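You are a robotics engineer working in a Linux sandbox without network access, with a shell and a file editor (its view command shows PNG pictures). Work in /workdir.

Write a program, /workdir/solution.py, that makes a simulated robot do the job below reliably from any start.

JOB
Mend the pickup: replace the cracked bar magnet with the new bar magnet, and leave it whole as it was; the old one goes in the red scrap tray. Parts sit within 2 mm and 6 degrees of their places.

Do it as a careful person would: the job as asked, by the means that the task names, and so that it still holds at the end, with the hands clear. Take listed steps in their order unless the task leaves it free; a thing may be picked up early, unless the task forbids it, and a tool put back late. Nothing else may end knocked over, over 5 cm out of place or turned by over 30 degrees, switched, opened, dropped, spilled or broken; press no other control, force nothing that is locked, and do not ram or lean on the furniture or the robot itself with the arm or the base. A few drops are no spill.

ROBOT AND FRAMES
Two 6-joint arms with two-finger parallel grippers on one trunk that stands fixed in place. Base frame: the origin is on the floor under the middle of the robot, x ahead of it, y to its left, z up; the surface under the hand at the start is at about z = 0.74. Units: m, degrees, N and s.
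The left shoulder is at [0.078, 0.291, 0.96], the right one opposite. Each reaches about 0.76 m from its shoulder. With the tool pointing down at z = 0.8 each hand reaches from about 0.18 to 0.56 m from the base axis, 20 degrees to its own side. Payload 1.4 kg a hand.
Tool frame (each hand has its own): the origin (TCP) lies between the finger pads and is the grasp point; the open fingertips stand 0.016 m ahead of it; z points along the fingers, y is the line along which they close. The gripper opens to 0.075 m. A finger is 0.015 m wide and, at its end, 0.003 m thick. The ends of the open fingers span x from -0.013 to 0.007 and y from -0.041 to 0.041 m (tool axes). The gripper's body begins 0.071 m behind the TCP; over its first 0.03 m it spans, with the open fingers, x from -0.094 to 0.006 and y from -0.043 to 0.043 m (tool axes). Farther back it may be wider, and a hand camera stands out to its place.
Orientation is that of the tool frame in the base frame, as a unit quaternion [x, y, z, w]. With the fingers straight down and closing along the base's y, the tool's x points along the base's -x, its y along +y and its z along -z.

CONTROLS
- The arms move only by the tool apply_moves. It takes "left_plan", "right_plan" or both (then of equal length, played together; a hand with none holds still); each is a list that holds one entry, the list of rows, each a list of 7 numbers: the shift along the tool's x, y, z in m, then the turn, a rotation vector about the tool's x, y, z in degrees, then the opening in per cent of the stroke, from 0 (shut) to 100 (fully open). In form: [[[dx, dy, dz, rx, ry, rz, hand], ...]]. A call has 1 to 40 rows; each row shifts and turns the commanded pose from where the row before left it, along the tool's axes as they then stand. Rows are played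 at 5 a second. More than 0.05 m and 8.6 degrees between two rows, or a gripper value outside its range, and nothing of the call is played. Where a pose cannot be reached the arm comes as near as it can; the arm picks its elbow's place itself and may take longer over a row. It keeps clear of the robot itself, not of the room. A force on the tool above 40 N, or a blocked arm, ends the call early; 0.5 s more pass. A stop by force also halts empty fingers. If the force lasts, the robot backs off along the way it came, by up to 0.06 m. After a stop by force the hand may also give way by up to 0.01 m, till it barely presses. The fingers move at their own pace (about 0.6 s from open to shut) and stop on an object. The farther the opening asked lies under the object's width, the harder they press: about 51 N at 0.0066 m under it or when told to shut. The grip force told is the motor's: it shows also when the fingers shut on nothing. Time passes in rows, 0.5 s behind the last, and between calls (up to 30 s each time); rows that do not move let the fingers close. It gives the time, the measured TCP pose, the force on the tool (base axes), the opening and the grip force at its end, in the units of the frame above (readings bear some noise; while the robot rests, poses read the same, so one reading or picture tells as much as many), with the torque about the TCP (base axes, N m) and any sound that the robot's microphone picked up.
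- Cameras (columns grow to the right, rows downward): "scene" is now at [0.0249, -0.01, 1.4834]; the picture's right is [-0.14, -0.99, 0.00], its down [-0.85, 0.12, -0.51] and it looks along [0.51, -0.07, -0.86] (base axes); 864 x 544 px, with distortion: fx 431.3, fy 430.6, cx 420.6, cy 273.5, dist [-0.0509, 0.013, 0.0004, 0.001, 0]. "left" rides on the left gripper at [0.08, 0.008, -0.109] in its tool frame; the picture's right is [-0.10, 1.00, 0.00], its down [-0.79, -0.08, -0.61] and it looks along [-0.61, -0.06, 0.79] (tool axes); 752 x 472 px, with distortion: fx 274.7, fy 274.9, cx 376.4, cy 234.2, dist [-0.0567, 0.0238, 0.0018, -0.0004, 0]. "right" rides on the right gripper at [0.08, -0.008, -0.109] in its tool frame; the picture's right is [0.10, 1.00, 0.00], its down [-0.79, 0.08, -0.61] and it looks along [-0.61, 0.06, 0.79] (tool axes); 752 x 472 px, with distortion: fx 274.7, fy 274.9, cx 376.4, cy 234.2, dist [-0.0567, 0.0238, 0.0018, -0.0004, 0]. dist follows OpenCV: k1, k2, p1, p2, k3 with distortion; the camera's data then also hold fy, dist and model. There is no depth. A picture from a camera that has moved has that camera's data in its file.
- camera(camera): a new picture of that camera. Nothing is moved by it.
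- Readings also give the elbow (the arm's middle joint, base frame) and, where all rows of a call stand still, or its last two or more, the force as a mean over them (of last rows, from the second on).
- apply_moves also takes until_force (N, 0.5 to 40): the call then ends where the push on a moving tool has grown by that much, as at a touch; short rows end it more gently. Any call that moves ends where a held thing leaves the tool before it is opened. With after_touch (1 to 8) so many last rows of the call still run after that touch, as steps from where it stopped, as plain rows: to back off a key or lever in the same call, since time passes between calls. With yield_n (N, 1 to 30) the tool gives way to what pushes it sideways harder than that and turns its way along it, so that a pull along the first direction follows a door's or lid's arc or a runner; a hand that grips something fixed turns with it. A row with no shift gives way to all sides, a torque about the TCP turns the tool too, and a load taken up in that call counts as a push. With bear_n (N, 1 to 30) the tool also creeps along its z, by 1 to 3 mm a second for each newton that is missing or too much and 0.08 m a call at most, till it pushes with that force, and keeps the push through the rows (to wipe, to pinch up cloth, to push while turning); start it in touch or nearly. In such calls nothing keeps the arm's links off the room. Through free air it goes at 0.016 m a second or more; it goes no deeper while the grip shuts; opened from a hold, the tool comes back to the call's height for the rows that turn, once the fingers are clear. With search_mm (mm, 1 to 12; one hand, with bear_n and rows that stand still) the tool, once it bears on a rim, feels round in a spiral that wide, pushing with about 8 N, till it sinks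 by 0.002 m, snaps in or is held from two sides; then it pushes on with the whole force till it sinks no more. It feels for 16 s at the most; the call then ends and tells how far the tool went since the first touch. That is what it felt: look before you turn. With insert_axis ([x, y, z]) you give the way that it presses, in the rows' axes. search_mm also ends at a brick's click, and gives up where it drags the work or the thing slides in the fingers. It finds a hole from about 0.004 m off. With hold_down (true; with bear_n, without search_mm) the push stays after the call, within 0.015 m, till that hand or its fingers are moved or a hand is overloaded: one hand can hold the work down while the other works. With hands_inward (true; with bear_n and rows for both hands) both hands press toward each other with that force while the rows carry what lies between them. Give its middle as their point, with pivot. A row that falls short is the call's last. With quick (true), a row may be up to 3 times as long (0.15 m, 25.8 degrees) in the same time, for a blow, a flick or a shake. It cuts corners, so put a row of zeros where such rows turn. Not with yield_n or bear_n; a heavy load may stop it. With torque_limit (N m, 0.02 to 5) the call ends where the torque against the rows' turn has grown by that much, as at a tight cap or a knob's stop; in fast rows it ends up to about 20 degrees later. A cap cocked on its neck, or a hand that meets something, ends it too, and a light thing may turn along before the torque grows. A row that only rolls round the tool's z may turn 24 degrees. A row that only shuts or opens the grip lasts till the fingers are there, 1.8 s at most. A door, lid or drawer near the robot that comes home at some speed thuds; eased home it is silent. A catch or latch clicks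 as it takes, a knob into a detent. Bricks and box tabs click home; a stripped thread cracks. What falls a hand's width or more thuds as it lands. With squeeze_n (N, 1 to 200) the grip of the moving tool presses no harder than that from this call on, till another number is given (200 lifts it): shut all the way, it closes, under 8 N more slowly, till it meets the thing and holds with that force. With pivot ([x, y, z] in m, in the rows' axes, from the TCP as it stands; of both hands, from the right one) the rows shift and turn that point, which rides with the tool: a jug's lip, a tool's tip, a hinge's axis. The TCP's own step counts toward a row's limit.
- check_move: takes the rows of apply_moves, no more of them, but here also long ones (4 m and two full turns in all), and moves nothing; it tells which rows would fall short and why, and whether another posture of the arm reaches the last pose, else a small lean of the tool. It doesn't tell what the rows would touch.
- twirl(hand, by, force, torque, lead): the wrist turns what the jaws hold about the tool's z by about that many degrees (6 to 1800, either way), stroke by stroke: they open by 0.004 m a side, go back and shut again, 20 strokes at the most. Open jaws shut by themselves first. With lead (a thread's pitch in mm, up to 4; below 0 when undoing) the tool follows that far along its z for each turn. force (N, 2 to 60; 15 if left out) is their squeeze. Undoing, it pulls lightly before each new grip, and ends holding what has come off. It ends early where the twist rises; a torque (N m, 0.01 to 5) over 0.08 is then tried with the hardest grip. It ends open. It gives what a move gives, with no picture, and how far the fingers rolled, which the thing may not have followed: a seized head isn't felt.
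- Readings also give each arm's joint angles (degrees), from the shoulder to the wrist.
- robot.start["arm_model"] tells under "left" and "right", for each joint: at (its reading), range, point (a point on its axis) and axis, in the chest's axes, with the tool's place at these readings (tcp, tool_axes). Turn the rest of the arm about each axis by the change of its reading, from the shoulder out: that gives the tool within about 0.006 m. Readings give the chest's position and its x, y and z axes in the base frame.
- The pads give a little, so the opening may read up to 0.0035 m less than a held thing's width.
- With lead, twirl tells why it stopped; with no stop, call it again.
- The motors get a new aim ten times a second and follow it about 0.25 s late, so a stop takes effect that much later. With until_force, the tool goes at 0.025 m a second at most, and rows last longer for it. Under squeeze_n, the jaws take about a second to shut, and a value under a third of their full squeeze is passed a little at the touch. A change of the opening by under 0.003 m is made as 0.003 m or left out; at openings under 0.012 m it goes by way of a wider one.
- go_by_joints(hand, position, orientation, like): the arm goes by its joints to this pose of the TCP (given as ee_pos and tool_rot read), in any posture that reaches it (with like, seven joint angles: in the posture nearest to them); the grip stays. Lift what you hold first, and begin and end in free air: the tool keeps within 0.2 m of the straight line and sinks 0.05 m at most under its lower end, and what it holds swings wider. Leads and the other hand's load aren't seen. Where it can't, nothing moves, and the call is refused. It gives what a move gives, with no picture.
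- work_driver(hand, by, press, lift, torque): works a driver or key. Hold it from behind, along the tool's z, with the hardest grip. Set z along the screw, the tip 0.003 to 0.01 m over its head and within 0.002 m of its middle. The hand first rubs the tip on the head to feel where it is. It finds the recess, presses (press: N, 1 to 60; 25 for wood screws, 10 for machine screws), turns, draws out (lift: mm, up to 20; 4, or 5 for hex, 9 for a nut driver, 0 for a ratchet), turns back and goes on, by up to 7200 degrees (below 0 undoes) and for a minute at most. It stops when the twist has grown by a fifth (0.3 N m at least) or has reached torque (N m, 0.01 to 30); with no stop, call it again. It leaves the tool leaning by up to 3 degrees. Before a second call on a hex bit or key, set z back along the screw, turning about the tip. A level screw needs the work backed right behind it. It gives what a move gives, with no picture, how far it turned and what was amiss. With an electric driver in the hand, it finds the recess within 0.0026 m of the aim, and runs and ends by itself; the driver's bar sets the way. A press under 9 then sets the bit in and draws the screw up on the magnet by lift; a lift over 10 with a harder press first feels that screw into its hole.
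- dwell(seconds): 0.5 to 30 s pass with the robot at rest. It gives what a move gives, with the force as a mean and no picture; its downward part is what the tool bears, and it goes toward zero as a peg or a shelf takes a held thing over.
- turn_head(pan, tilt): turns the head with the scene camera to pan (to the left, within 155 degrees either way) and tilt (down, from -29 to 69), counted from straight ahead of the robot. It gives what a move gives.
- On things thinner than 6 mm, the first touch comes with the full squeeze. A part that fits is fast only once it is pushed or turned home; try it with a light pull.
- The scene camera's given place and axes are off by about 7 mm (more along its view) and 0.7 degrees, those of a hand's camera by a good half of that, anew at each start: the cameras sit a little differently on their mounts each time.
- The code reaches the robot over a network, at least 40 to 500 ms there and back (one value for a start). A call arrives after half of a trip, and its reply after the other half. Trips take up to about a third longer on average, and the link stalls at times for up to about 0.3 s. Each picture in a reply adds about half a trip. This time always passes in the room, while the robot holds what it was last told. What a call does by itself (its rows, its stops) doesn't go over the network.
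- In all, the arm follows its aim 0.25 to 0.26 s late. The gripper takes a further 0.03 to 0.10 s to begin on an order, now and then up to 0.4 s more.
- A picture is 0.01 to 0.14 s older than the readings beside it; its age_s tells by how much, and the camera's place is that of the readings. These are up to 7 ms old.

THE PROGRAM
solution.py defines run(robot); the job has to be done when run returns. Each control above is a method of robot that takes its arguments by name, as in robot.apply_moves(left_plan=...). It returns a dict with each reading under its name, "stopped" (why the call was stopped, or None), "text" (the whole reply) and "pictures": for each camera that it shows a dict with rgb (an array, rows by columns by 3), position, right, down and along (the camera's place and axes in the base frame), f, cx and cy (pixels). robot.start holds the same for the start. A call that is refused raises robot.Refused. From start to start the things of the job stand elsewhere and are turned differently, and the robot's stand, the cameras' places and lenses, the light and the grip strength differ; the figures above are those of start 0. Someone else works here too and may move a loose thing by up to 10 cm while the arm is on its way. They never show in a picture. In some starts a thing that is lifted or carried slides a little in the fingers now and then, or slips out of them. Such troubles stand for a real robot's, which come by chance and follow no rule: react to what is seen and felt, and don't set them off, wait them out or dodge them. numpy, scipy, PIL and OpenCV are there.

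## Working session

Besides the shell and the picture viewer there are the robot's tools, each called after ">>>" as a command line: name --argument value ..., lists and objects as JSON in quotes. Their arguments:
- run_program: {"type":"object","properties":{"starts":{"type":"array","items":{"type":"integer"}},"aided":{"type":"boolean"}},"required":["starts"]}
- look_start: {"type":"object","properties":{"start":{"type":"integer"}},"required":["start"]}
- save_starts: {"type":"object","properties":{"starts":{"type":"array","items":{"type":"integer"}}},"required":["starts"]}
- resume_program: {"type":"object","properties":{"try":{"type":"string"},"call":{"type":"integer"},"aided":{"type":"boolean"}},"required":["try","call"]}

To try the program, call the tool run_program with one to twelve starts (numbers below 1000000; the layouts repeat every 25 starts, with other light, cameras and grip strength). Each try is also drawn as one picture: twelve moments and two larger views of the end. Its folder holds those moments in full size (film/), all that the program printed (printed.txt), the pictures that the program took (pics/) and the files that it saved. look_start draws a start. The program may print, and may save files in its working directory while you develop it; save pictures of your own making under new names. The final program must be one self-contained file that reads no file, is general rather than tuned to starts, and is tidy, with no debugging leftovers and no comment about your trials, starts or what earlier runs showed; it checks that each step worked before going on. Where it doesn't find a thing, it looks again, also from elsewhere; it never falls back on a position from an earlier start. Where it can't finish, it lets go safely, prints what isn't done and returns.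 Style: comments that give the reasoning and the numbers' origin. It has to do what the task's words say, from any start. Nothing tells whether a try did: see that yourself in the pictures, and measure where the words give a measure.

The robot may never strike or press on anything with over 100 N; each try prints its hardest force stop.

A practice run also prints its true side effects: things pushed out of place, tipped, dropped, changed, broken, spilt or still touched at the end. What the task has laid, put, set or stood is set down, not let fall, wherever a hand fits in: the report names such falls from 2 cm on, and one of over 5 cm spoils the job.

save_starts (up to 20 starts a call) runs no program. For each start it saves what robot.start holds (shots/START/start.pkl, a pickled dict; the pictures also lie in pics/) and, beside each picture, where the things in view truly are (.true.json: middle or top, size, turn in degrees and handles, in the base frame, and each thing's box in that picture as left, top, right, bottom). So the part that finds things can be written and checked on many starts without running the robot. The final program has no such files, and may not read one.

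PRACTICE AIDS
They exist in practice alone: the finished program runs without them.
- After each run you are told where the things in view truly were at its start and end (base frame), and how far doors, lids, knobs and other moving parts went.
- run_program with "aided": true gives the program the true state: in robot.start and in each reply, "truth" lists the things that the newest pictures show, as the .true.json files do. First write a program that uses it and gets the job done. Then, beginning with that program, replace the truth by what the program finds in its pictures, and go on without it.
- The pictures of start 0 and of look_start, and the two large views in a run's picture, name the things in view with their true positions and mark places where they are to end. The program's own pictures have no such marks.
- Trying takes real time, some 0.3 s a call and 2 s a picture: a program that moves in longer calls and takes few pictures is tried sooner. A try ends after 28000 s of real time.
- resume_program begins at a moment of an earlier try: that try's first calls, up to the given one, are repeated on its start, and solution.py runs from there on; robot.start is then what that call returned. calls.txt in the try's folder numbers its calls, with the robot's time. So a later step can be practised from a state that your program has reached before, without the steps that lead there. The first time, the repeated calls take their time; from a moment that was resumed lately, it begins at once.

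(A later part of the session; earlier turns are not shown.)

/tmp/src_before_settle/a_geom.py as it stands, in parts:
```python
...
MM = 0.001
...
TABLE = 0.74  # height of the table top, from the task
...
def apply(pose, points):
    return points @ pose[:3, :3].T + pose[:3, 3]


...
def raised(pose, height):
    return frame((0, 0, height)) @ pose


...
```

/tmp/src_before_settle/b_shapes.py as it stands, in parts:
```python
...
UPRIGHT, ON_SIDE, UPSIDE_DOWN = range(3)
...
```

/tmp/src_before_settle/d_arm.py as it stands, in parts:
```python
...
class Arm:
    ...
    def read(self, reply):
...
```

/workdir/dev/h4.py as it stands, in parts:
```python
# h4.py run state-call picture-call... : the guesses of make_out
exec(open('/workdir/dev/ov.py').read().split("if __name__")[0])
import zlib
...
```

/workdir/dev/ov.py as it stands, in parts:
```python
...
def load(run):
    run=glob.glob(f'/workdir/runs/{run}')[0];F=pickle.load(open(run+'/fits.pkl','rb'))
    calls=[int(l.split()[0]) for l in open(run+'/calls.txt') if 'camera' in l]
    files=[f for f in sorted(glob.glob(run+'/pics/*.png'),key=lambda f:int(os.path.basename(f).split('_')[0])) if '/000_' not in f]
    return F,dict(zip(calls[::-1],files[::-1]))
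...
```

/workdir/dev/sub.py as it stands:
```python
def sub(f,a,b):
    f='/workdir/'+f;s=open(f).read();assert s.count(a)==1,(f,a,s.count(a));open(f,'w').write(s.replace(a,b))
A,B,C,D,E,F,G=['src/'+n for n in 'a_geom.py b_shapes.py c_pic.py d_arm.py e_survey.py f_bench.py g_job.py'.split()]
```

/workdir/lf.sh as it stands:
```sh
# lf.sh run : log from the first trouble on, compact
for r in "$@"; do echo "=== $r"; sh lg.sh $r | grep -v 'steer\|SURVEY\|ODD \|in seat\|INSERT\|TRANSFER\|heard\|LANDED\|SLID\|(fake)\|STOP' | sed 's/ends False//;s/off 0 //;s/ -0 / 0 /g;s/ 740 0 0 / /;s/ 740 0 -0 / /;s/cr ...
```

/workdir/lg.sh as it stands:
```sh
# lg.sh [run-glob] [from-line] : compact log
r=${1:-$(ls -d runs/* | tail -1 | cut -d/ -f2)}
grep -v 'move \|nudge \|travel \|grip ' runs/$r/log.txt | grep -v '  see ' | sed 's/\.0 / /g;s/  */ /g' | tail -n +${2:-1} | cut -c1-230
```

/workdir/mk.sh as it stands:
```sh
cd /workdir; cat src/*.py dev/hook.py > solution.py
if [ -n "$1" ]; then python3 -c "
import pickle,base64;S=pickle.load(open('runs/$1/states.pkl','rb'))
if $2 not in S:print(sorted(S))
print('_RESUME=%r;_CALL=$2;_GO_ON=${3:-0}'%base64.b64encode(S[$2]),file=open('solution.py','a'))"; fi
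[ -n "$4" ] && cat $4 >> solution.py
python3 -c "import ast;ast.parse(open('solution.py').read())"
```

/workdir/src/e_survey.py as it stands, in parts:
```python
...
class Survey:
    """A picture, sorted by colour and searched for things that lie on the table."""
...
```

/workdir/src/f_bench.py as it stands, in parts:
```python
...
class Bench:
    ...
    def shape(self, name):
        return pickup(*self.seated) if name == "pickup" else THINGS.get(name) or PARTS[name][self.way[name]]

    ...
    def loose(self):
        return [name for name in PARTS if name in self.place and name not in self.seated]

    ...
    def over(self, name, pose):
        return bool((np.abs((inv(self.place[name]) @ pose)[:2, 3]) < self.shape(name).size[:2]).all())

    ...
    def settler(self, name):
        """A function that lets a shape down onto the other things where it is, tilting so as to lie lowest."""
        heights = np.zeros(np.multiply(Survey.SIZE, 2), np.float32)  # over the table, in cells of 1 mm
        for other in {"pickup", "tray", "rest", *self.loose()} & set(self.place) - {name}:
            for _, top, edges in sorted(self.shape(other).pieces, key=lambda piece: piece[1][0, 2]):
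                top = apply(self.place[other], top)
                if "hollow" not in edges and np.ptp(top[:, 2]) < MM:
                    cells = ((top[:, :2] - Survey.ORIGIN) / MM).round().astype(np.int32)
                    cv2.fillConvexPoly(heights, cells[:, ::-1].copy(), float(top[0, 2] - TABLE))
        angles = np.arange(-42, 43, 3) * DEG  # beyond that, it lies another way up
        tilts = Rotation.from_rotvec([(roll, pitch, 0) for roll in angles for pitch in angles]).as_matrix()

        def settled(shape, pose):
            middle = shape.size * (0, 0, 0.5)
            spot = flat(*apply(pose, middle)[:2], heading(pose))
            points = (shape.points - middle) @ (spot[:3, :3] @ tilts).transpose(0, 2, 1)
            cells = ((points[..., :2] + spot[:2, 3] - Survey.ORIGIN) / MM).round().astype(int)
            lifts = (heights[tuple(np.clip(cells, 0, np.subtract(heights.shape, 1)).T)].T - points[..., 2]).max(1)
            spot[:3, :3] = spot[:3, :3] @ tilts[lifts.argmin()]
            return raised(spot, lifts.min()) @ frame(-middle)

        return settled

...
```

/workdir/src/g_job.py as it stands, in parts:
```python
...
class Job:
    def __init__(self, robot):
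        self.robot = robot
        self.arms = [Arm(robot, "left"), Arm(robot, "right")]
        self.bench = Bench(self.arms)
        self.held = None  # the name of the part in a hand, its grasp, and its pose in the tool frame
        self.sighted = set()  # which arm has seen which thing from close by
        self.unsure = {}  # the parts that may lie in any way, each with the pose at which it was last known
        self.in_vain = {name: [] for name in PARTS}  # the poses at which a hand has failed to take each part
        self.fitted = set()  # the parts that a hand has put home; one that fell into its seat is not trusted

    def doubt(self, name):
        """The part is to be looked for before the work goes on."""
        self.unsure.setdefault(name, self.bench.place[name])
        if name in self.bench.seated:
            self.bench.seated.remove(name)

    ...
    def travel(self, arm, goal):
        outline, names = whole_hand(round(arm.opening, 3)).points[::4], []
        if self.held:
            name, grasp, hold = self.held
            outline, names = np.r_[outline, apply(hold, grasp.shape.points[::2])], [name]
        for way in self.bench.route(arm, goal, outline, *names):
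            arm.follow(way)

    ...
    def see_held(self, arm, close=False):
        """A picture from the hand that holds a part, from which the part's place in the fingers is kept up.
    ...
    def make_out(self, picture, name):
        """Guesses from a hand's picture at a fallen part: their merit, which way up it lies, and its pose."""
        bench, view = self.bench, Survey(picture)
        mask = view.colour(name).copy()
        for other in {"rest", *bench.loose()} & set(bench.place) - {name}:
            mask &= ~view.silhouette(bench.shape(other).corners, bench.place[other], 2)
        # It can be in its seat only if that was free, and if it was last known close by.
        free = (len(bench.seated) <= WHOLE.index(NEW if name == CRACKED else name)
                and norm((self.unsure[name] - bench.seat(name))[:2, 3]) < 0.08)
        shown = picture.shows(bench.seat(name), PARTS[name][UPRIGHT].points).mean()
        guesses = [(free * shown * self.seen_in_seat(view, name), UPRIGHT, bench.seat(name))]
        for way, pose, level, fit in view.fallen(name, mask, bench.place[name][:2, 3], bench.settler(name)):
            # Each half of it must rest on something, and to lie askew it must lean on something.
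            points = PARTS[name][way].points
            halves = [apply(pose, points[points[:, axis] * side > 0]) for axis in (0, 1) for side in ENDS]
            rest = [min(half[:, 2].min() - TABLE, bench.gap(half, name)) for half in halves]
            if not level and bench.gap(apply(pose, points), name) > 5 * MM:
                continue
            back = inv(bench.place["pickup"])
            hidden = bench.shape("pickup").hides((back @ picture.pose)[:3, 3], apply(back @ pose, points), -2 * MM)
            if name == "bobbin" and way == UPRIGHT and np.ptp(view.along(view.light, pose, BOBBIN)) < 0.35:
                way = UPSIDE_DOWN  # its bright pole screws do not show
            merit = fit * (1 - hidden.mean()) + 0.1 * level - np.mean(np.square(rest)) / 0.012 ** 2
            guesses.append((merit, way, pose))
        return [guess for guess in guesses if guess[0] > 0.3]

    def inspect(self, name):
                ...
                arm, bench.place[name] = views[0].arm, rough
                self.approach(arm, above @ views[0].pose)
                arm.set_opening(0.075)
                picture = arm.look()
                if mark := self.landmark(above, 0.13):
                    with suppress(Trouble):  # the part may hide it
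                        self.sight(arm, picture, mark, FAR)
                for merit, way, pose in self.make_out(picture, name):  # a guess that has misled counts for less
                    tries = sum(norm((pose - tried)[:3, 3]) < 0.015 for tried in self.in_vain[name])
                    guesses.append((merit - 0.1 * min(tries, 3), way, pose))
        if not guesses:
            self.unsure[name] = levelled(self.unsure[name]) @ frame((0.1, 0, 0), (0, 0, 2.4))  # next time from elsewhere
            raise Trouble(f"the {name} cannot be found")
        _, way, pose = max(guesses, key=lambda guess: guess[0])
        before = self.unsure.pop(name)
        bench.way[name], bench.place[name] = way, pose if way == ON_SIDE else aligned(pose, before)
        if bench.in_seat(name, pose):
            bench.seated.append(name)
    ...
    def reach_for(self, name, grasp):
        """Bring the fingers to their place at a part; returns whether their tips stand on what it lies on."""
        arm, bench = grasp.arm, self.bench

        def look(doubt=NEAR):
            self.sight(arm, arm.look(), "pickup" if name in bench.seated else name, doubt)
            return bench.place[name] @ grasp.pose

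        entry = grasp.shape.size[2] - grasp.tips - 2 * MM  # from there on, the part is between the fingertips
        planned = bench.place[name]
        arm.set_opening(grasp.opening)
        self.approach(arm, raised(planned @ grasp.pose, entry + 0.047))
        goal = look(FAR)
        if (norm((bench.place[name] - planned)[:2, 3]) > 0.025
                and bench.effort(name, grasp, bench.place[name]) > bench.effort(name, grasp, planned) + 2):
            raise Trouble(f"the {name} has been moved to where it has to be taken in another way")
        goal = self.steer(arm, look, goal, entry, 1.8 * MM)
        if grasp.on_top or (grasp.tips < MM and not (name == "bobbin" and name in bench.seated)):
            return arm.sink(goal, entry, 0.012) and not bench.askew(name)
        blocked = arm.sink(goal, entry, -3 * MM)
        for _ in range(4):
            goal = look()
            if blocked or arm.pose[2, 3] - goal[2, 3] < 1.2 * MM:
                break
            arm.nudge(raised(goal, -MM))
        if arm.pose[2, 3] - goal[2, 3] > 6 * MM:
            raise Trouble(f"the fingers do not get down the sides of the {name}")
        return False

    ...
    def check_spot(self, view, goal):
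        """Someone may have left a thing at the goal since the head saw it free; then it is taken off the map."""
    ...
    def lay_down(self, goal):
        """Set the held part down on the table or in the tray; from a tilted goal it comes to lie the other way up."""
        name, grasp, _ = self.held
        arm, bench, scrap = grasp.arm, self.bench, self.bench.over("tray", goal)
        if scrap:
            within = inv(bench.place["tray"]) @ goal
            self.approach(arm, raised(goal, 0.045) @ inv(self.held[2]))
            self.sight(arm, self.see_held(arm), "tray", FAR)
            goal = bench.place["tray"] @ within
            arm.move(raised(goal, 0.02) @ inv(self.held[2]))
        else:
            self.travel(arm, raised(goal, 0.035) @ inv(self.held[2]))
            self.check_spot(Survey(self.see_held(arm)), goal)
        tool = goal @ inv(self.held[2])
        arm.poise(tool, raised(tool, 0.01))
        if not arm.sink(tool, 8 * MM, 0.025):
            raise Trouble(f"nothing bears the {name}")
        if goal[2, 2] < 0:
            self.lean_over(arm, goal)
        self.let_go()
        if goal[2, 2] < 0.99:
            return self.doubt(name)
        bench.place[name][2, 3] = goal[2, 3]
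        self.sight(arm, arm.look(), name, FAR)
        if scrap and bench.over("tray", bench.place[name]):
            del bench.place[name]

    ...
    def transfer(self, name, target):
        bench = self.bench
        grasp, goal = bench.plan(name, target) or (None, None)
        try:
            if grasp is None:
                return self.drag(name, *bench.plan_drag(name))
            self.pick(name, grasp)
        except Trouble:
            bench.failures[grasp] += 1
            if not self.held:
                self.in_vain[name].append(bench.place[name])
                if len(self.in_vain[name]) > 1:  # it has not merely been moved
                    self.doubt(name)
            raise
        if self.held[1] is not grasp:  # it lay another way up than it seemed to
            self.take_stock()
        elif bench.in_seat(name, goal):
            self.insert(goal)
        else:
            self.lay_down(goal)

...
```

```bash
cd /workdir; sh lf.sh 059_start2 | head -60; sh lf.sh 059_start21 | head -70
```

```text
=== 059_start2
 25 61 FAKE SLIP cover 136
 31 74 INSPECT cover 514.8 255.5 -126.2
 34 88 MADE OUT cover merit 0.95 way 1 510 249.2 53 TRUE 518 246 z 18 yaw -127 tilt 90.0
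 34 88 PICK bobbin left lean 10  way 0 at 538.1 131.4 776 0 -0 -90.1
 49 120 LAY 450 320 -90.1
 60 141 PICK crk left lean 10  way 0 at 538.1 131.4 769.5 0 -0 -90.1
 74 174 LAY 440 30 0.0
 75 179 FAKE SLIP crk 64
 85 208 INSPECT crk 475.1 97.9 -49.8
 88 223 MADE OUT crk merit 0.80 way 0 470.4 116.5 -105.6 TRUE 476 113 z 3 yaw -105 tilt 0.0
 88 223 INSPECT cover 510 249.2 53.0
 91 236 MADE OUT cover merit 0.95 way 1 509.6 249.3 53 TRUE 518 246 z 18 yaw -127 tilt 90.0
 91 236 PICK crk right lean 30  way 0 at 470.4 116.5 -105.6
106 282 LAY 549.5 -159.3 744 0 -0 -180.0
121 312 PICK new left lean 10  way 0 at 447.4 211.3 -75.8
157 378 PICK bobbin left lean 10  way 0 at 454.3 320.7 -90.6
176 414 FAKE SLIP bobbin 108
184 440 INSPECT bobbin 534.8 272.8 -89.0
187 454 MADE OUT bobbin merit 0.00 way 0 0 0 0 0 0 0 TRUE 512 250 z 42 yaw -90 tilt 0.0
190 460 MADE OUT bobbin merit 0.51 way 0 538.1 131.4 776 0 -0 -90.1 TRUE 512 250 z 42 yaw -90 tilt 0.0
193 472 MADE OUT bobbin merit 0.00 way 0 0 0 0 0 0 0 TRUE 512 250 z 42 yaw -90 tilt 0.0
196 477 MADE OUT bobbin merit 0.00 way 0 0 0 0 0 0 0 TRUE 512 250 z 42 yaw -90 tilt 0.0
196 477 INSPECT cover 509.6 249.3 53.0
199 487 MADE OUT cover merit 0.36 way 1 509.9 249.1 52.9 TRUE 518 246 z 18 yaw -127 tilt 90.0
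202 495 MADE OUT cover merit 0.37 way 1 509.8 249.3 52.9 TRUE 518 246 z 18 yaw -127 tilt 90.0
205 507 MADE OUT cover merit 0.00 way 0 0 0 0 0 0 0 TRUE 518 246 z 18 yaw -127 tilt 90.0
208 512 MADE OUT cover merit 0.00 way 0 0 0 0 0 0 0 TRUE 518 246 z 18 yaw -127 tilt 90.0
208 512 PICK bobbin left lean 10  way 0 at 538.1 131.4 776 0 -0 -90.1
222 542 TROUBLE the fingers missed the bobbin
231 570 INSPECT bobbin 534.8 271 -88.7
234 583 MADE OUT bobbin merit 0.00 way 0 0 0 0 0 0 0 TRUE 512 250 z 42 yaw -90 tilt 0.0
237 591 MADE OUT bobbin merit 0.46 way 0 538.1 131.4 776 0 -0 -90.1 TRUE 512 250 z 42 yaw -90 tilt 0.0
240 601 MADE OUT bobbin merit 0.00 way 0 0 0 0 0 0 0 TRUE 512 250 z 42 yaw -90 tilt 0.0
244 618 MADE OUT bobbin merit 0.30 way 0 538.1 131.4 776 0 -0 -90.1 TRUE 512 250 z 42 yaw -90 tilt 0.0
244 618 INSPECT cover 509.8 249.3 52.9
247 628 MADE OUT cover merit 0.36 way 1 509.9 249 52.9 TRUE 518 246 z 18 yaw -127 tilt 90.0
250 636 MADE OUT cover merit 0.38 way 1 509.8 249.2 52.9 TRUE 518 246 z 18 yaw -127 tilt 90.0
253 648 MADE OUT cover merit 0.00 way 0 0 0 0 0 0 0 TRUE 518 246 z 18 yaw -127 tilt 90.0
256 653 MADE OUT cover merit 0.00 way 0 0 0 0 0 0 0 TRUE 518 246 z 18 yaw -127 tilt 90.0
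256 653 PICK bobbin left lean 15  way 0 at 538.1 131.4 776 0 -0 -90.1
274 687 TROUBLE the fingers missed the bobbin
283 715 INSPECT bobbin 534.7 268.6 -88.5
286 728 MADE OUT bobbin merit 0.00 way 0 0 0 0 0 0 0 TRUE 512 250 z 42 yaw -90 tilt 0.0
289 736 MADE OUT bobbin merit 0.00 way 0 0 0 0 0 0 0 TRUE 512 250 z 42 yaw -90 tilt 0.0
292 746 MADE OUT bobbin merit 0.00 way 0 0 0 0 0 0 0 TRUE 512 250 z 42 yaw -90 tilt 0.0
296 763 MADE OUT bobbin merit 0.00 way 0 0 0 0 0 0 0 TRUE 512 250 z 42 yaw -90 tilt 0.0
296 763 TROUBLE the bobbin cannot be found
299 775 INSPECT bobbin 538.1 131.4 776 0 -0 -90.1
302 789 MADE OUT bobbin merit 0.00 way 0 0 0 0 0 0 0 TRUE 512 250 z 42 yaw -90 tilt 0.0
305 799 MADE OUT bobbin merit 0.00 way 0 0 0 0 0 0 0 TRUE 512 250 z 42 yaw -90 tilt 0.0
308 806 MADE OUT bobbin merit 0.00 way 0 0 0 0 0 0 0 TRUE 512 250 z 42 yaw -90 tilt 0.0
312 826 MADE OUT bobbin merit 0.00 way 0 0 0 0 0 0 0 TRUE 512 250 z 42 yaw -90 tilt 0.0
312 826 TROUBLE the bobbin cannot be found
315 837 INSPECT bobbin 537.9 31.4 47.4
318 853 MADE OUT bobbin merit 0.30 way 0 538.1 131.4 776 0 -0 -90.1 TRUE 512 250 z 42 yaw -90 tilt 0.0
322 872 MADE OUT bobbin merit 0.00 way 0 0 0 0 0 0 0 TRUE 512 250 z 42 yaw -90 tilt 0.0
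326 891 MADE OUT bobbin merit 0.37 way 0 538.1 131.4 776 0 -0 -90.1 TRUE 512 250 z 42 yaw -90 tilt 0.0
326 891 INSPECT cover 504.8 257.4 82.3
329 898 MADE OUT cover merit 0.36 way 1 513.9 252.9 52.7 TRUE 518 246 z 18 yaw -127 tilt 90.0
=== 059_start21
139 263 FAKE SLIP new 22
145 275 INSPECT new 467.8 61 -73.4
148 290 MADE OUT new merit 0.86 way 0 466.1 60.7 -74.2 TRUE 473 61 z 3 yaw -74 tilt 0.0
148 290 PICK new left lean 25  way 0 at 466.1 60.7 -74.2
180 346 PICK bobbin left lean 30  way 0 at 529.2 237.5 -90.8
216 397 PICK cover left lean 30  way 0 at 453.3 196.1 -90.3
235 428 FAKE SLIP cover 89
239 438 INSPECT cover 418.3 152.1 -94.2
242 451 MADE OUT cover merit 0.93 way 2 414.2 151.1 -94.7 TRUE 459 198 z 29 yaw -90 tilt 0.0
242 451 PICK cover left lean 45  off -24 way 2 at 414.2 151.1 -94.7
247 473 TROUBLE the left hand does not see the cover where it was
252 485 INSPECT cover 405.2 94.3 -94.5
255 498 MADE OUT cover merit 0.56 way 1 382.9 81.9 88.1 TRUE 409 94 z 11 yaw -95 tilt 180.0
258 508 MADE OUT cover merit 0.54 way 1 384.5 83.3 88.1 TRUE 409 94 z 11 yaw -95 tilt 180.0
261 522 MADE OUT cover merit 0.52 way 2 397.3 90.9 -94.8 TRUE 409 94 z 11 yaw -95 tilt 180.0
264 531 MADE OUT cover merit 0.54 way 2 398.7 92.5 -94.2 TRUE 409 94 z 11 yaw -95 tilt 180.0
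264 531 PICK cover right lean 10  way 1 at 382.9 81.9 88.1
268 562 TROUBLE the right arm does not reach [0.412 0.089 0.78 ]
271 572 INSPECT cover 405.2 94.1 85.8
274 586 MADE OUT cover merit 0.55 way 1 382.9 82.3 88.1 TRUE 409 94 z 11 yaw -95 tilt 180.0
277 595 MADE OUT cover merit 0.95 way 2 401.8 94.1 -94.4 TRUE 409 94 z 11 yaw -95 tilt 180.0
277 595 PICK cover left lean 45  off 24 way 2 at 401.8 94.1 85.6
294 632 LAY 440 190.6 788.5 -83.7 -83.7 -58.6
298 647 TROUBLE something lies where the cover was to be set down
299 649 LAY 500 300 135.0
315 683 INSPECT cover 506.6 295.2 134.9
318 696 MADE OUT cover merit 0.93 way 2 506.2 298.7 -45.8 TRUE 507 297 z 49 yaw -45 tilt 171.0
318 696 PICK cover left lean 10  way 2 at 506.2 298.7 134.2
335 731 LAY 440 30 90.0
347 754 PICK cover left lean 45  off 24 way 2 at 439.8 33.5 89.9
364 779 LAY 440 100.6 788.5 -83.7 -83.7 -58.6
367 790 TROUBLE something lies where the cover was to be set down
368 792 LAY 440 240 135.0
384 827 INSPECT cover 448.7 239.3 134.7
387 840 MADE OUT cover merit 0.92 way 2 445.4 234.8 -45.5 TRUE 453 240 z 11 yaw -46 tilt 180.0
387 840 PICK cover left lean 10  way 2 at 445.4 234.8 134.5
404 874 LAY 440 30 90.0
415 894 PICK cover left lean 45  off 24 way 2 at 439.1 30.6 89.4
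432 919 LAY 440 70.6 788.5 -83.7 -83.7 -58.6
436 934 TROUBLE something lies where the cover was to be set down
437 935 LAY 530 300 135.0
452 968 INSPECT cover 535.9 304.4 135.8
455 982 MADE OUT cover merit 0.94 way 2 534.4 301.9 -44.3 TRUE 541 306 z 11 yaw -45 tilt 180.0
455 982 PICK cover left lean 45  off 24 way 2 at 534.4 301.9 135.7
472 1018 LAY 440 70.6 788.5 -83.7 -83.7 -58.6
475 1029 TROUBLE something lies where the cover was to be set down
476 1031 LAY 440 210 -135.0
493 1070 INSPECT cover 442 215.5 -136.2
496 1083 MADE OUT cover merit 0.94 way 2 436.9 208.8 -135.8 TRUE 445 217 z 11 yaw 44 tilt 180.0
496 1083 PICK cover left lean 45  off 24 way 2 at 436.9 208.8 -135.8
513 1118 LAY 440 40.6 788.5 -83.7 -83.7 -58.6
517 1132 TROUBLE something lies where the cover was to be set down
518 1134 LAY 530 300 135.0
534 1169 INSPECT cover 538.5 303 134.3
537 1183 MADE OUT cover merit 0.93 way 2 536.4 299.1 -45.7 TRUE 538 304 z 52 yaw -46 tilt 170.0
537 1183 PICK cover left lean 45  off 24 way 2 at 536.4 299.1 134.3
556 1225 LAY 440 70.6 788.5 -83.7 -83.7 -58.6
563 1244 LEAN OVER
568 1255 INSPECT cover 435.9 94.2 -120.7
571 1264 MADE OUT cover merit 0.49 way 1 343.3 29.1 90.1 TRUE 444 105 z 43 yaw 87 tilt 90.0
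574 1275 MADE OUT cover merit 0.51 way 1 343 27.6 90.2 TRUE 444 105 z 43 yaw 87 tilt 90.0
577 1289 MADE OUT cover merit 0.45 way 1 340.8 45.2 -89.5 TRUE 444 105 z 43 yaw 87 tilt 90.0
580 1299 MADE OUT cover merit 0.48 way 1 340.2 44.5 -89.7 TRUE 444 105 z 43 yaw 87 tilt 90.0
580 1299 PICK cover right lean 15  way 1 at 343 27.6 90.2
599 1354 TROUBLE the right hand does not see the cover where it was
604 1366 INSPECT cover 455.6 112.4 7.7
607 1380 MADE OUT cover merit 0.44 way 0 430.8 73.9 -102.9 TRUE 444 105 z 43 yaw 87 tilt 90.0
610 1395 MADE OUT cover merit 0.68 way 1 458.7 127.1 -150.2 TRUE 444 105 z 43 yaw 87 tilt 90.0
610 1395 PICK cover left lean 20  way 1 at 458.7 127.1 -150.2
```

```bash
cd /workdir; cat dev/ov.py; python3 - <<'E'
import cv2,glob,numpy as np
L=[('059_start15',217),('059_start21',298),('059_start0',232),('059_start0',236),('059_start2',187),('059_start21',571)]
ims=[]
for r,c in L:
    f=glob.glob(f'/workdir/runs/{r}/pics/{c:03d}_*.png');print(f)
    im=cv2.imread(f[0]);cv2.putText(im,f'{r} {c}',(5,20),0,.6,(255,255,255),1);ims.append(im)
cv2.imwrite('pics/m1.png',np.vstack([np.hstack(ims[i:i+2]) for i in (0,2,4)]))
E
```

```text
# ov.py run cols zoom call[:crop]...
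exec(open('/workdir/dev/u.py').read())
def load(run):
    run=glob.glob(f'/workdir/runs/{run}')[0];F=pickle.load(open(run+'/fits.pkl','rb'))
    calls=[int(l.split()[0]) for l in open(run+'/calls.txt') if 'camera' in l]
    files=[f for f in sorted(glob.glob(run+'/pics/*.png'),key=lambda f:int(os.path.basename(f).split('_')[0])) if '/000_' not in f]
    return F,dict(zip(calls[::-1],files[::-1]))
SH={'board':BARE_BOARD,'heldcover':HELD_COVER,**THINGS,**{n.split()[-1]+('','/side','/down')[k]:p for n,v in PARTS.items() for k,p in enumerate(v)},**{f'P{k}':pickup(*WHOLE[:k]) for k in range(4)}}
def pic_of(f,file):
    p=Picture(loadpic(file),f[5]);p.in_front=[(Shape(x),P,m) for x,P,m in f[6]];return p
if __name__=='__main__':
    F,files=load(sys.argv[1]);ims=[];z=float(sys.argv[3])
    for a in sys.argv[4:]:
        c,*cr=a.split(':');c=int(c);cr=tuple(map(int,cr[0].split(','))) if cr else (235,40,515,320)
        fs=[f for f in F if f[0] and int(f[0].split('_')[0])==c]
        p=Picture(loadpic(files[c]));im=draw(p,[],cr,z,f'{c} '+' '.join('%s %.2f'%(f[1],f[4]) for f in fs))
        for k,f in enumerate(fs[:3]):
            p=pic_of(f,files[c]);B=SH[f[1]] if f[7] is None else Shape(f[7]);it=[(B,f[3])]
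            L=[p.project(f[3],p.visible_edges(B,f[3])[0])]
            if k==0 and p.in_front and p.size[0]<800:
                B,P,_=p.in_front[0];keep=p.in_front;p.in_front=[];L.append(p.project(P,p.visible_edges(B,P)[0]))
            for j,U in enumerate(L):
                for u in (U-cr[:2]+.5)*z-.5:
                    if np.abs(u).max()<1e4: cv2.circle(im,(int(u[0]*16),int(u[1]*16)),13,(255,255,0) if j else [(255,0,255),(0,255,0),(0,0,255)][k%3],-1,cv2.LINE_AA,4)
        ims.append(im)
    sheet(ims,int(sys.argv[2]))
[]Traceback (most recent call last):
  File "<stdin>", line 6, in <module>
IndexError: list index out of range
```

View /workdir/pics/m1.png

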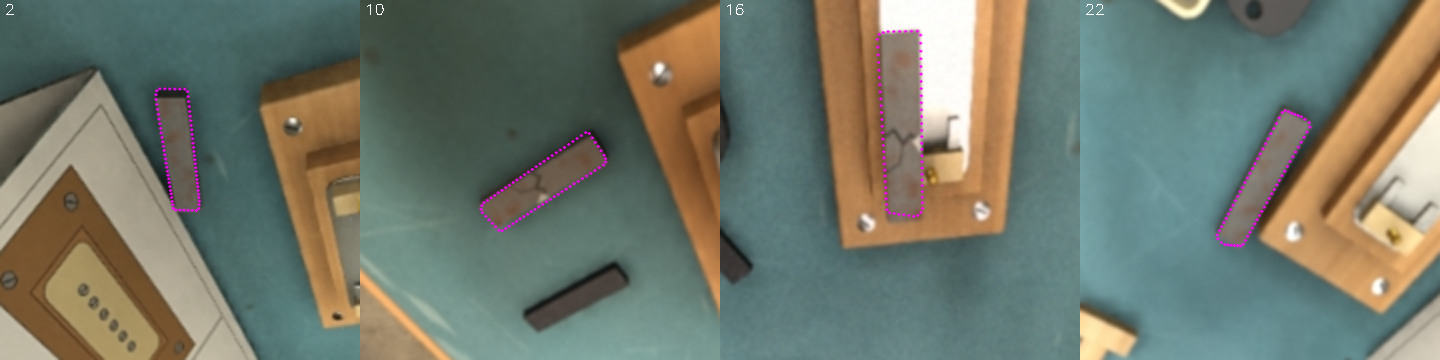

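```bash
cd /workdir; cat > dev/raw.py <<'E'
# raw.py cols run:call ...
exec(open('/workdir/dev/ov.py').read().split("if __name__")[0])
ims=[]
for a in sys.argv[2:]:
    r,c=a.split(':');_,files=load(r)
    im=cv2.resize(cv2.imread(files[int(c)]),(752,472));cv2.putText(im,a,(5,20),0,.6,(255,255,255),1);ims.append(im)
n=int(sys.argv[1]);ims+=[0*ims[0]]*(-len(ims)%n)
cv2.imwrite('/workdir/pics/m1.png',np.vstack([np.hstack(ims[i:i+n]) for i in range(0,len(ims),n)]))
E
python3 dev/raw.py 2 059_start15:217 059_start21:298 059_start0:232 059_start0:236 059_start2:187 059_start21:571
```

```text
(no output)
```

View /workdir/pics/m1.png

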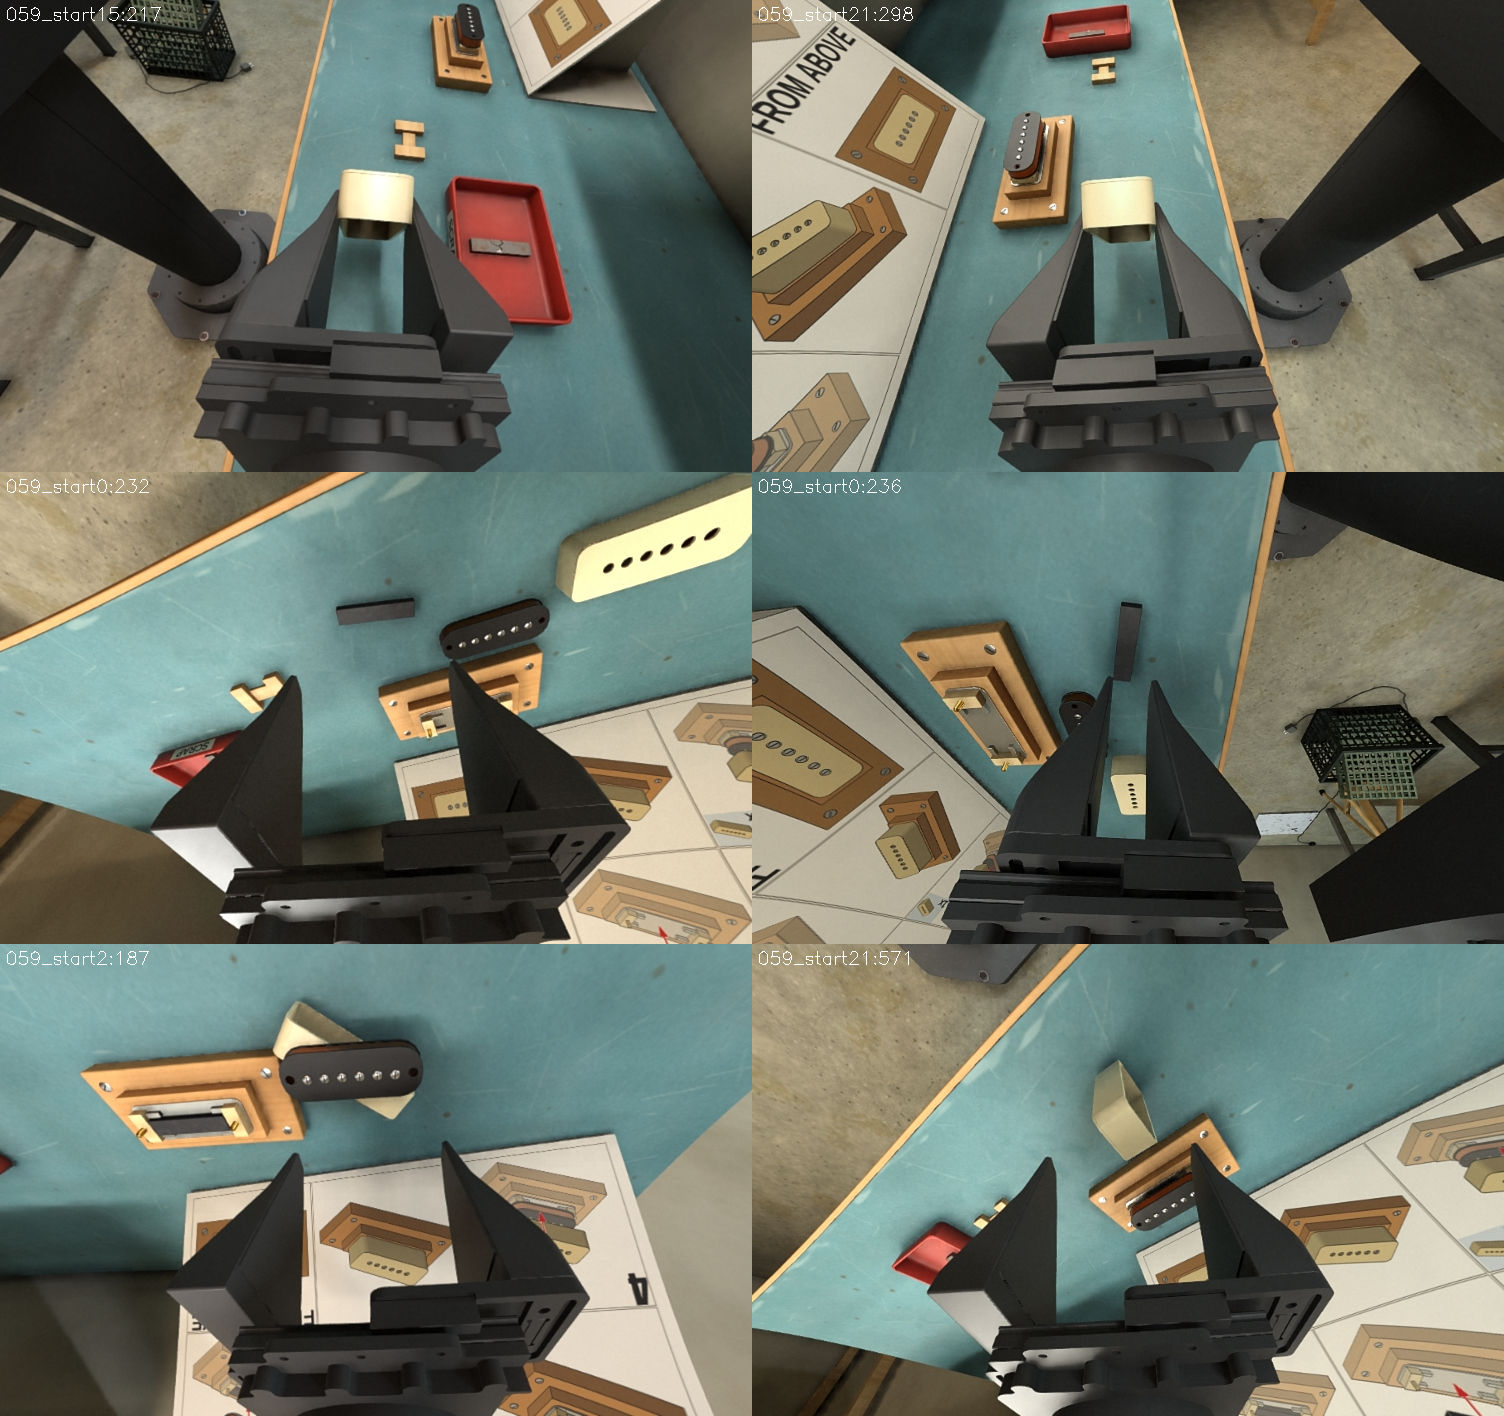

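```bash
cd /workdir; awk '$1>=537 && $1<=569' runs/059_start21/log.txt | cut -c1-170 | grep -v ' see ' | head -50; python3 dev/raw.py 2 059_start21:559 059_start15:492; grep -a -n 'camera' runs/059_start21/calls.txt | awk -F: '$1>550 && $1<572' | cut -c1-80
```

```text
537  1183   in seat cover -0.15
537  1183 MADE OUT cover merit 0.93 way 2 536.4 299.1 740.0   0.0   0.0 -45.7 TRUE 538.0 304.0 z 52.0 yaw -46.0 tilt 170.0
537  1183 TRANSFER cover -> upright
537  1183 PICK cover left lean 45 ends False off 24 way 2 at 536.4 299.1 740.0   0.0   0.0 134.3
538  1196   grip 50.0 -> 51.0
538  1196   travel left err  -7.4  -4.6  -4.5  -0.1   1.3   0.2
543  1208     nudge  -4.0   0.7  -9.0 |   1.2  -5.6   0.1  left  -0.6   0.1  -0.3 |   1.3  -5.3  -0.1  F  -0.4  -0.5   1.2
545  1210     nudge  -4.5   0.2  -9.0 |   1.2  -5.3  -0.0  left   1.1  -0.5   1.6 |   1.1  -4.9  -0.2  F   0.8   0.0   1.4
546  1210   steer -0.1 -1.0 h24 y-0.1 | 0.4 -0.5 h15 y0.0 | -0.2 0.9 h5 y-0.0  m0.46 tilt  -1.2   4.9 elbow 100
547  1213     nudge  -4.1  -1.1  -9.7 |   1.2  -4.9   0.0  left  -1.8  -0.4  -0.7 |   1.0  -3.1   0.2  F  -0.2   0.7   0.6
548  1215     nudge   0.5  -0.3  -5.2 |   1.0  -3.1   0.2  left  -0.5  -0.7  -1.0 |   0.8  -1.3   0.0  F   0.5   0.6   0.8
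550  1218     nudge   9.1   0.7  -5.1 |   8.9   5.7  -0.1  left   1.0   1.9   0.6 |   7.7  12.2  -0.5  F  -0.4  -0.1   1.1
552  1220   grip 0.0 -> 34.3
556  1225 LAY 440.0  70.6 788.5 -83.7 -83.7 -58.6
556  1225   travel left err -11.3  -1.0  -0.8  -7.5  -5.7   0.2
561  1240     nudge  -3.8  -0.7  -6.9 |  -0.5  -3.2  -0.0  left   0.7   3.2  -2.9 |   0.1  -2.3   0.6  F   1.4   1.3   2.0
562  1242     nudge   2.7   2.1  -7.4 |   0.1  -2.3   0.6  left   3.1   2.1  -6.7 |   2.3  -0.9   0.5  F  -0.1   0.5   3.9
563  1244     nudge   3.1   2.1 -11.2 |   2.3  -0.9   0.5  left   6.3   3.5 -10.5 |   6.0   1.5   0.4  F  -0.6   2.2   4.7
563  1244 LEAN OVER
564  1246   grip 0.0 -> 35.1
567  1252   grip 50.0 -> 50.2
568  1255 INSPECT cover 435.9  94.2 740.0  -0.0  -0.0 -120.7
568  1255   travel left err -11.3  -1.0  -0.8  -7.5  -5.7   0.2
551:551 1218.0 s camera
554:554 1222.3 s camera
556:556 1224.7 s camera
559:559 1235.7 s camera
571:571 1264.3 s camera
```

```bash
cd /workdir; python3 - <<'E'
exec(open('dev/sub.py').read())
sub(F,'''            for _, top, edges in sorted(self.shape(other).pieces, key=lambda piece: piece[1][0, 2]):
                top = apply(self.place[other], top)
                if "hollow" not in edges and np.ptp(top[:, 2]) < MM:
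                    cells = ((top[:, :2] - Survey.ORIGIN) / MM).round().astype(np.int32)
                    cv2.fillConvexPoly(heights, cells[:, ::-1].copy(), float(top[0, 2] - TABLE))
''','''            solids = [apply(self.place[other], np.r_[low, high]) for low, high, edges in self.shape(other).pieces
                      if "hollow" not in edges and (low != high).any()]
            for corners in sorted(solids, key=lambda corners: corners[:, 2].max()):
                cells = ((corners[:, :2] - Survey.ORIGIN) / MM).round().astype(np.int32)
                cv2.fillConvexPoly(heights, cv2.convexHull(cells[:, ::-1].copy()), corners[:, 2].max() - TABLE)
''')
sub(G,'''        for other in {"rest", *bench.loose()} & set(bench.place) - {name}:
''','''        alike = {"rest"} if name == "cover" else set(bench.loose()) - {"cover", name}  # things of its colour
        for other in alike & set(bench.place):
''')
sub(G,'''            merit = fit * (1 - hidden.mean()) + 0.1 * level - np.mean(np.square(rest)) / 0.012 ** 2
            guesses.append((merit, way, pose))
''','''            odds = level - (way == ON_SIDE and name != "cover")  # a thin part seldom stays on its edge
            guesses.append((fit * (1 - hidden.mean()) + 0.1 * odds - np.mean(np.square(rest)) / 0.012 ** 2, way, pose))
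''')
sub(G,'''                    tries = sum(norm((pose - tried)[:3, 3]) < 0.015 for tried in self.in_vain[name])
''','''                    tries = sum(way == how and norm((pose - where)[:3, 3]) < 0.015 for how, where in self.in_vain[name])
''')
sub(G,'''self.in_vain[name].append(bench.place[name])''','''self.in_vain[name].append((bench.way[name], bench.place[name]))''')
sub(G,'''# the poses at which a hand has failed to take each part''','''# which way up and where each part was when a hand missed it''')
sub(G,'''            self.travel(arm, raised(goal, 0.035) @ inv(self.held[2]))
            self.check_spot(Survey(self.see_held(arm)), goal)
''','''            self.travel(arm, raised(goal, 0.035) @ inv(self.held[2]))
            picture = self.see_held(arm)
            if level:  # otherwise the gripper hides the spot
                self.check_spot(Survey(picture), goal)
''')
sub(G,'''        arm, bench, scrap = grasp.arm, self.bench, self.bench.over("tray", goal)
''','''        arm, bench = grasp.arm, self.bench
        scrap, level = bench.over("tray", goal), goal[2, 2] > 0.99
''')
sub(G,'''        if goal[2, 2] < 0.99:
            return self.doubt(name)''','''        if not level:
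            return self.doubt(name)''')
E
python3 dev/c2.py > /tmp/c2_d.txt; diff <(sed 's/ [0-9]*s$//' /tmp/c2_c.txt) <(sed 's/ [0-9]*s$//' /tmp/c2_d.txt); cat dev/h4.py; grep -a 'INSPECT\|TRANSFER' runs/059_start2/log.txt | head -14
```

```text
2c2
< 1 0 b 0.92 d [-1  0  0] yaw -0 way 2 tilt 0/180
---
> 1 0 b 0.93 d [-1  0  0] yaw -0 way 2 tilt 0/180
5,6c5,6
< 4 1 b 0.99 d [-1  0  0] yaw 0 way 2 tilt 0/180
< 5 1 m 0.40 d [ 26 -11 -15] yaw -84 way 1 tilt 0/41
---
> 4 1 b 0.98 d [-1  0  0] yaw 0 way 2 tilt 0/180
> 5 1 m 0.39 d [-34   1  11] yaw -77 way 0 tilt 0/41
19c19
< 18 5 b 0.86 d [0 0 0] yaw 0 way 2 tilt 0/180
---
> 18 5 b 0.84 d [0 0 0] yaw 0 way 2 tilt 0/180
22c22
< 21 6 b 0.58 d [-1  0  0] yaw 0 way 2 tilt 0/180
---
> 21 6 b 0.69 d [-1  0  0] yaw 0 way 2 tilt 0/180
25c25
< 24 8 b 0.71 d [0 0 0] yaw -0 way 0 tilt 0/0
---
> 24 8 b 0.69 d [0 0 0] yaw -0 way 0 tilt 0/0
28c28
< 27 9 b 0.82 d [0 1 0] yaw 0 way 0 tilt 0/0
---
> 27 9 b 0.44 d [-1  3  0] yaw 5 way 0 tilt 0/0
# h4.py run state-call picture-call... : the guesses of make_out
exec(open('/workdir/dev/ov.py').read().split("if __name__")[0])
import zlib
run=sys.argv[1];F,files=load(run);c=int(sys.argv[2]);arms,B=state_=None,None
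D=pickle.loads(zlib.decompress(pickle.load(open(f'/workdir/runs/{run}/states.pkl','rb'))[c]));B=Bench([]);B.__dict__.update(D['bench'])
J=Job.__new__(Job);J.__dict__.update(D['job']);J.bench=B;J.in_vain={n:[] for n in PARTS};name=os.environ.get('NAME') or D['args'][1];ims=[]
if name in B.seated:B.seated.remove(name)
if os.environ.get('AT'):B.place[name]=flat(*eval(os.environ['AT']),0)
J.unsure.setdefault(name,B.place[name])
for k in map(int,sys.argv[3:]):
    f=[f for f in F if f[0] and int(f[0].split('_')[0])==k][-1];p=pic_of(f,files[k]);V=Survey(p);mask=V.colour(name)
    print(k,'seat %.2f'%J.seen_in_seat(V,name),'with/without',[round(p.locate(pickup(*B.seated,*x),B.place['pickup'],.3*NEAR,10)[1],2) for x in([name],[])])
    G=sorted(V.fallen(name,mask,B.place[name][:2,3],B.settler(name)),key=lambda g:-g[3])
    for way,pose,level,fit in G[:4]:print('  ',way,level,'%.2f'%fit,mmdeg(pose),np.array(V.overlap(PARTS[name][way],pose,mask)))
    m,way,M=max(J.make_out(p,name),key=lambda g:g[0],default=(0,0,B.place[name]));print('  best %.2f'%m,way,mmdeg(M))
    u,v=p.project(M,np.zeros((1,3)))[0].astype(int).clip([120,120],[630,350])
    ims.append(draw(p,[(PARTS[name][way],M)],(u-120,v-120,u+120,v+120),1.5,str(k)))
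sheet(ims,4)
  4    11 TRANSFER cover -> table
 31    74 INSPECT cover 514.8 255.5 740.0  -0.0  -0.0 -126.2
 34    88 TRANSFER bobbin -> table
 60   141 TRANSFER cracked magnet -> tray
 85   208 INSPECT cracked magnet 475.1  97.9 740.0   0.0   0.0 -49.8
 88   223 INSPECT cover 510.0 249.2 740.0   0.0   0.0  53.0
 91   236 TRANSFER cracked magnet -> tray
121   312 TRANSFER new magnet -> pickup
157   378 TRANSFER bobbin -> pickup
184   440 INSPECT bobbin 534.8 272.8 740.0   0.0   0.0 -89.0
196   477 INSPECT cover 509.6 249.3 740.0   0.0   0.0  53.0
208   512 TRANSFER bobbin -> pickup
231   570 INSPECT bobbin 534.8 271.0 740.0   0.0   0.0 -88.7
244   618 INSPECT cover 509.8 249.3 740.0   0.0   0.0  52.9
```

```bash
cd /workdir; python3 dev/h4.py 059_start2 184 187 190; cp pics/m1.png pics/m2.png; python3 dev/c6.py 27
```

```text
187 seat 0.24 with/without [0.51, 0.53]
   0 False 0.75 [504.17 262.52 776.43   3.63 -10.11 -92.33] [  0.88   0.02]
   0 False 0.59 [505.28 262.40 777.74   6.88 -27.82 -93.35] [  0.88   0.03]
   0 False 0.59 [505.27 262.39 777.75   6.92 -27.77 -93.35] [  0.88   0.03]
   0 False 0.59 [505.27 262.39 777.75   6.88 -27.76 -93.37] [  0.88   0.03]
  best 0.74 0 [504.17 262.52 776.43   3.63 -10.11 -92.33]
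190 seat 0.51 with/without [0.73, 0.74]
   0 False 0.74 [505.69 251.98 776.45   0.25   0.92 -90.11] [  0.87   0.07]
   0 False 0.74 [505.69 251.98 776.46   0.27   0.92 -90.10] [  0.87   0.07]
   0 False 0.74 [505.69 251.98 776.46   0.23   0.91 -90.11] [  0.87   0.07]
   0 False 0.74 [505.69 251.98 776.46   0.23   0.91 -90.11] [  0.87   0.07]
  best 0.74 0 [505.69 251.98 776.45   0.25   0.92 -90.11]
    0.44 way 0 [ -1.20   3.00  -0.30] tilt 0
    0.41 way 0 [  2.40  12.40  25.40] tilt 41
    0.40 way 0 [  2.30  12.30  25.60] tilt 41
27 9 b 0.44 d [-1  3  0] yaw 5 way 0 tilt 0/0 4s
```

View /workdir/pics/m1.png

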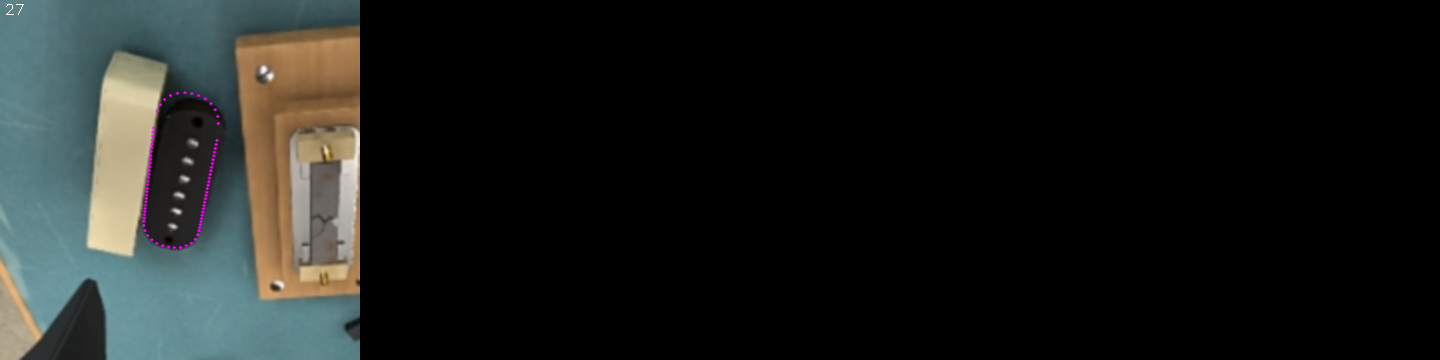

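```bash
cd /workdir; sed -n 140,170p dev/hook.py; sh mk.sh 059_start2 184 1
```

```text
    J,fn,a=_restore(robot)
    try:getattr(J,fn)(*a)
    except Trouble:
        if not _GO_ON:return
        Job.begin=Job.take_stock;return J.work()
    if _GO_ON:Job.begin=lambda s:0;J.work()
_RESUME=None
_run=run
def run(robot):
    try: (_resumed if _RESUME else _run)(_Robot(robot))
    except Exception as e:
        _F.write(_tb.format_exc());print('EXC',repr(e))
    finally:
        _say('END cpu %.0f'%_time.process_time());_pk.dump(_FITS,open('fits.pkl','wb'));_F.close();_pk.dump(_TR,open('truth.pkl','wb'))
        import zlib;_pk.dump({k:zlib.compress(v) for k,v in _ST.items()},open('states.pkl','wb'))
```

>>> resume_program --try "runs/059_start2" --call 184 --aided true

```text
start 2: the program ran to its end; ended at 856 s after 198 calls; force stops 0; side effects: none; picture: runs/060_start2/film.png
truly, at the start (base frame, m): new bar magnet middle [0.452, 0.205, 0.743], turned -75.0 degrees; wound bobbin middle [0.545, 0.13, 0.782], turned -90.0 degrees; pickup cover middle [0.545, 0.13, 0.779], turned -90.0 degrees; red scrap tray top [0.555, -0.16, 0.744], turned -90.0 degrees; magnet rest middle [0.475, -0.04, 0.744], turned -90.0 degrees; red scrap tray middle [0.555, -0.16, 0.752], turned -90.0 degrees
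truly, at the end (base frame, m): wound bobbin middle [0.546, 0.13, 0.782], turned -90.0 degrees; pickup cover middle [0.545, 0.13, 0.779], turned 90.0 degrees; cracked bar magnet middle [0.558, -0.16, 0.747], turned -179.0 degrees; red scrap tray top [0.556, -0.16, 0.744], turned -90.0 degrees
Done: the new magnet is in the pickup, and the cracked one is in the scrap tray.
```

```bash
cd /workdir; cat src/*.py > /tmp/all.py; python3 -m pyflakes /tmp/all.py 2>&1 | head; python3 -m pycodestyle --max-line-length=120 /tmp/all.py 2>&1 | head -20; awk 'length>120{print FILENAME":"FNR": "length": "$0}' src/*.py; python3 - <<'E'
import ast,re,collections
s=open('/tmp/all.py').read();t=ast.parse(s)
names=set()
for n in ast.walk(t):
    if isinstance(n,(ast.FunctionDef,ast.ClassDef)):names.add(n.name)
    if isinstance(n,ast.Name) and isinstance(n.ctx,ast.Store):names.add(n.id)
    if isinstance(n,ast.Attribute) and isinstance(n.ctx,ast.Store):names.add(n.attr)
print([n for n in names if len(re.findall(r'\b'+n+r'\b',s))<2])
for f in ast.walk(t):
    if isinstance(f,ast.FunctionDef):
        st={n.id for n in ast.walk(f) if isinstance(n,ast.Name) and isinstance(n.ctx,ast.Store)}|{a.arg for a in f.args.args}
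        ld={n.id for n in ast.walk(f) if isinstance(n,ast.Name) and isinstance(n.ctx,ast.Load)}
        if st-ld-{'_'}:print(f.name,st-ld-{'_'})
print([f.name for f in ast.walk(t) if isinstance(f,ast.FunctionDef) and not ast.get_docstring(f) and f.end_lineno-f.lineno>5])
E
```

```text
python3.13: No module named pyflakes
python3.13: No module named pycodestyle
src/f_bench.py:121: 121:         for grasp in [g for arm in self.arms for g in grasps(arm, self.shape(name), on_top)] if among is None else among:
src/f_bench.py:171: 122:                             if any(self.effort(name, grasp, spot) < 5 + 3 * bool(grasp.offset) for grasp in easiest)), 6))
src/g_job.py:73: 122:                 picture.in_front += [(whole_hand(0.075), arm.pose, 0.02), (MOTOR, arm.pose @ arm.motor(arm.angles), 0.02)]
src/g_job.py:91: 124:                           if (pose := view.find(MAGNET, view.colour(NEW), 0.75)) is not None), key=lambda magnet: magnet[0])
src/g_job.py:229: 121:             self.unsure[name] = levelled(self.unsure[name]) @ frame((0.1, 0, 0), (0, 0, 2.4))  # next time from elsewhere
['run']
press_home {'self'}
['__init__', '__init__', '__init__', 'read', '__init__', '__init__', '__init__', '__init__', 'travel', 'pick', 'let_go', 'transfer', 'give_up', 'slide', 'settled']
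```

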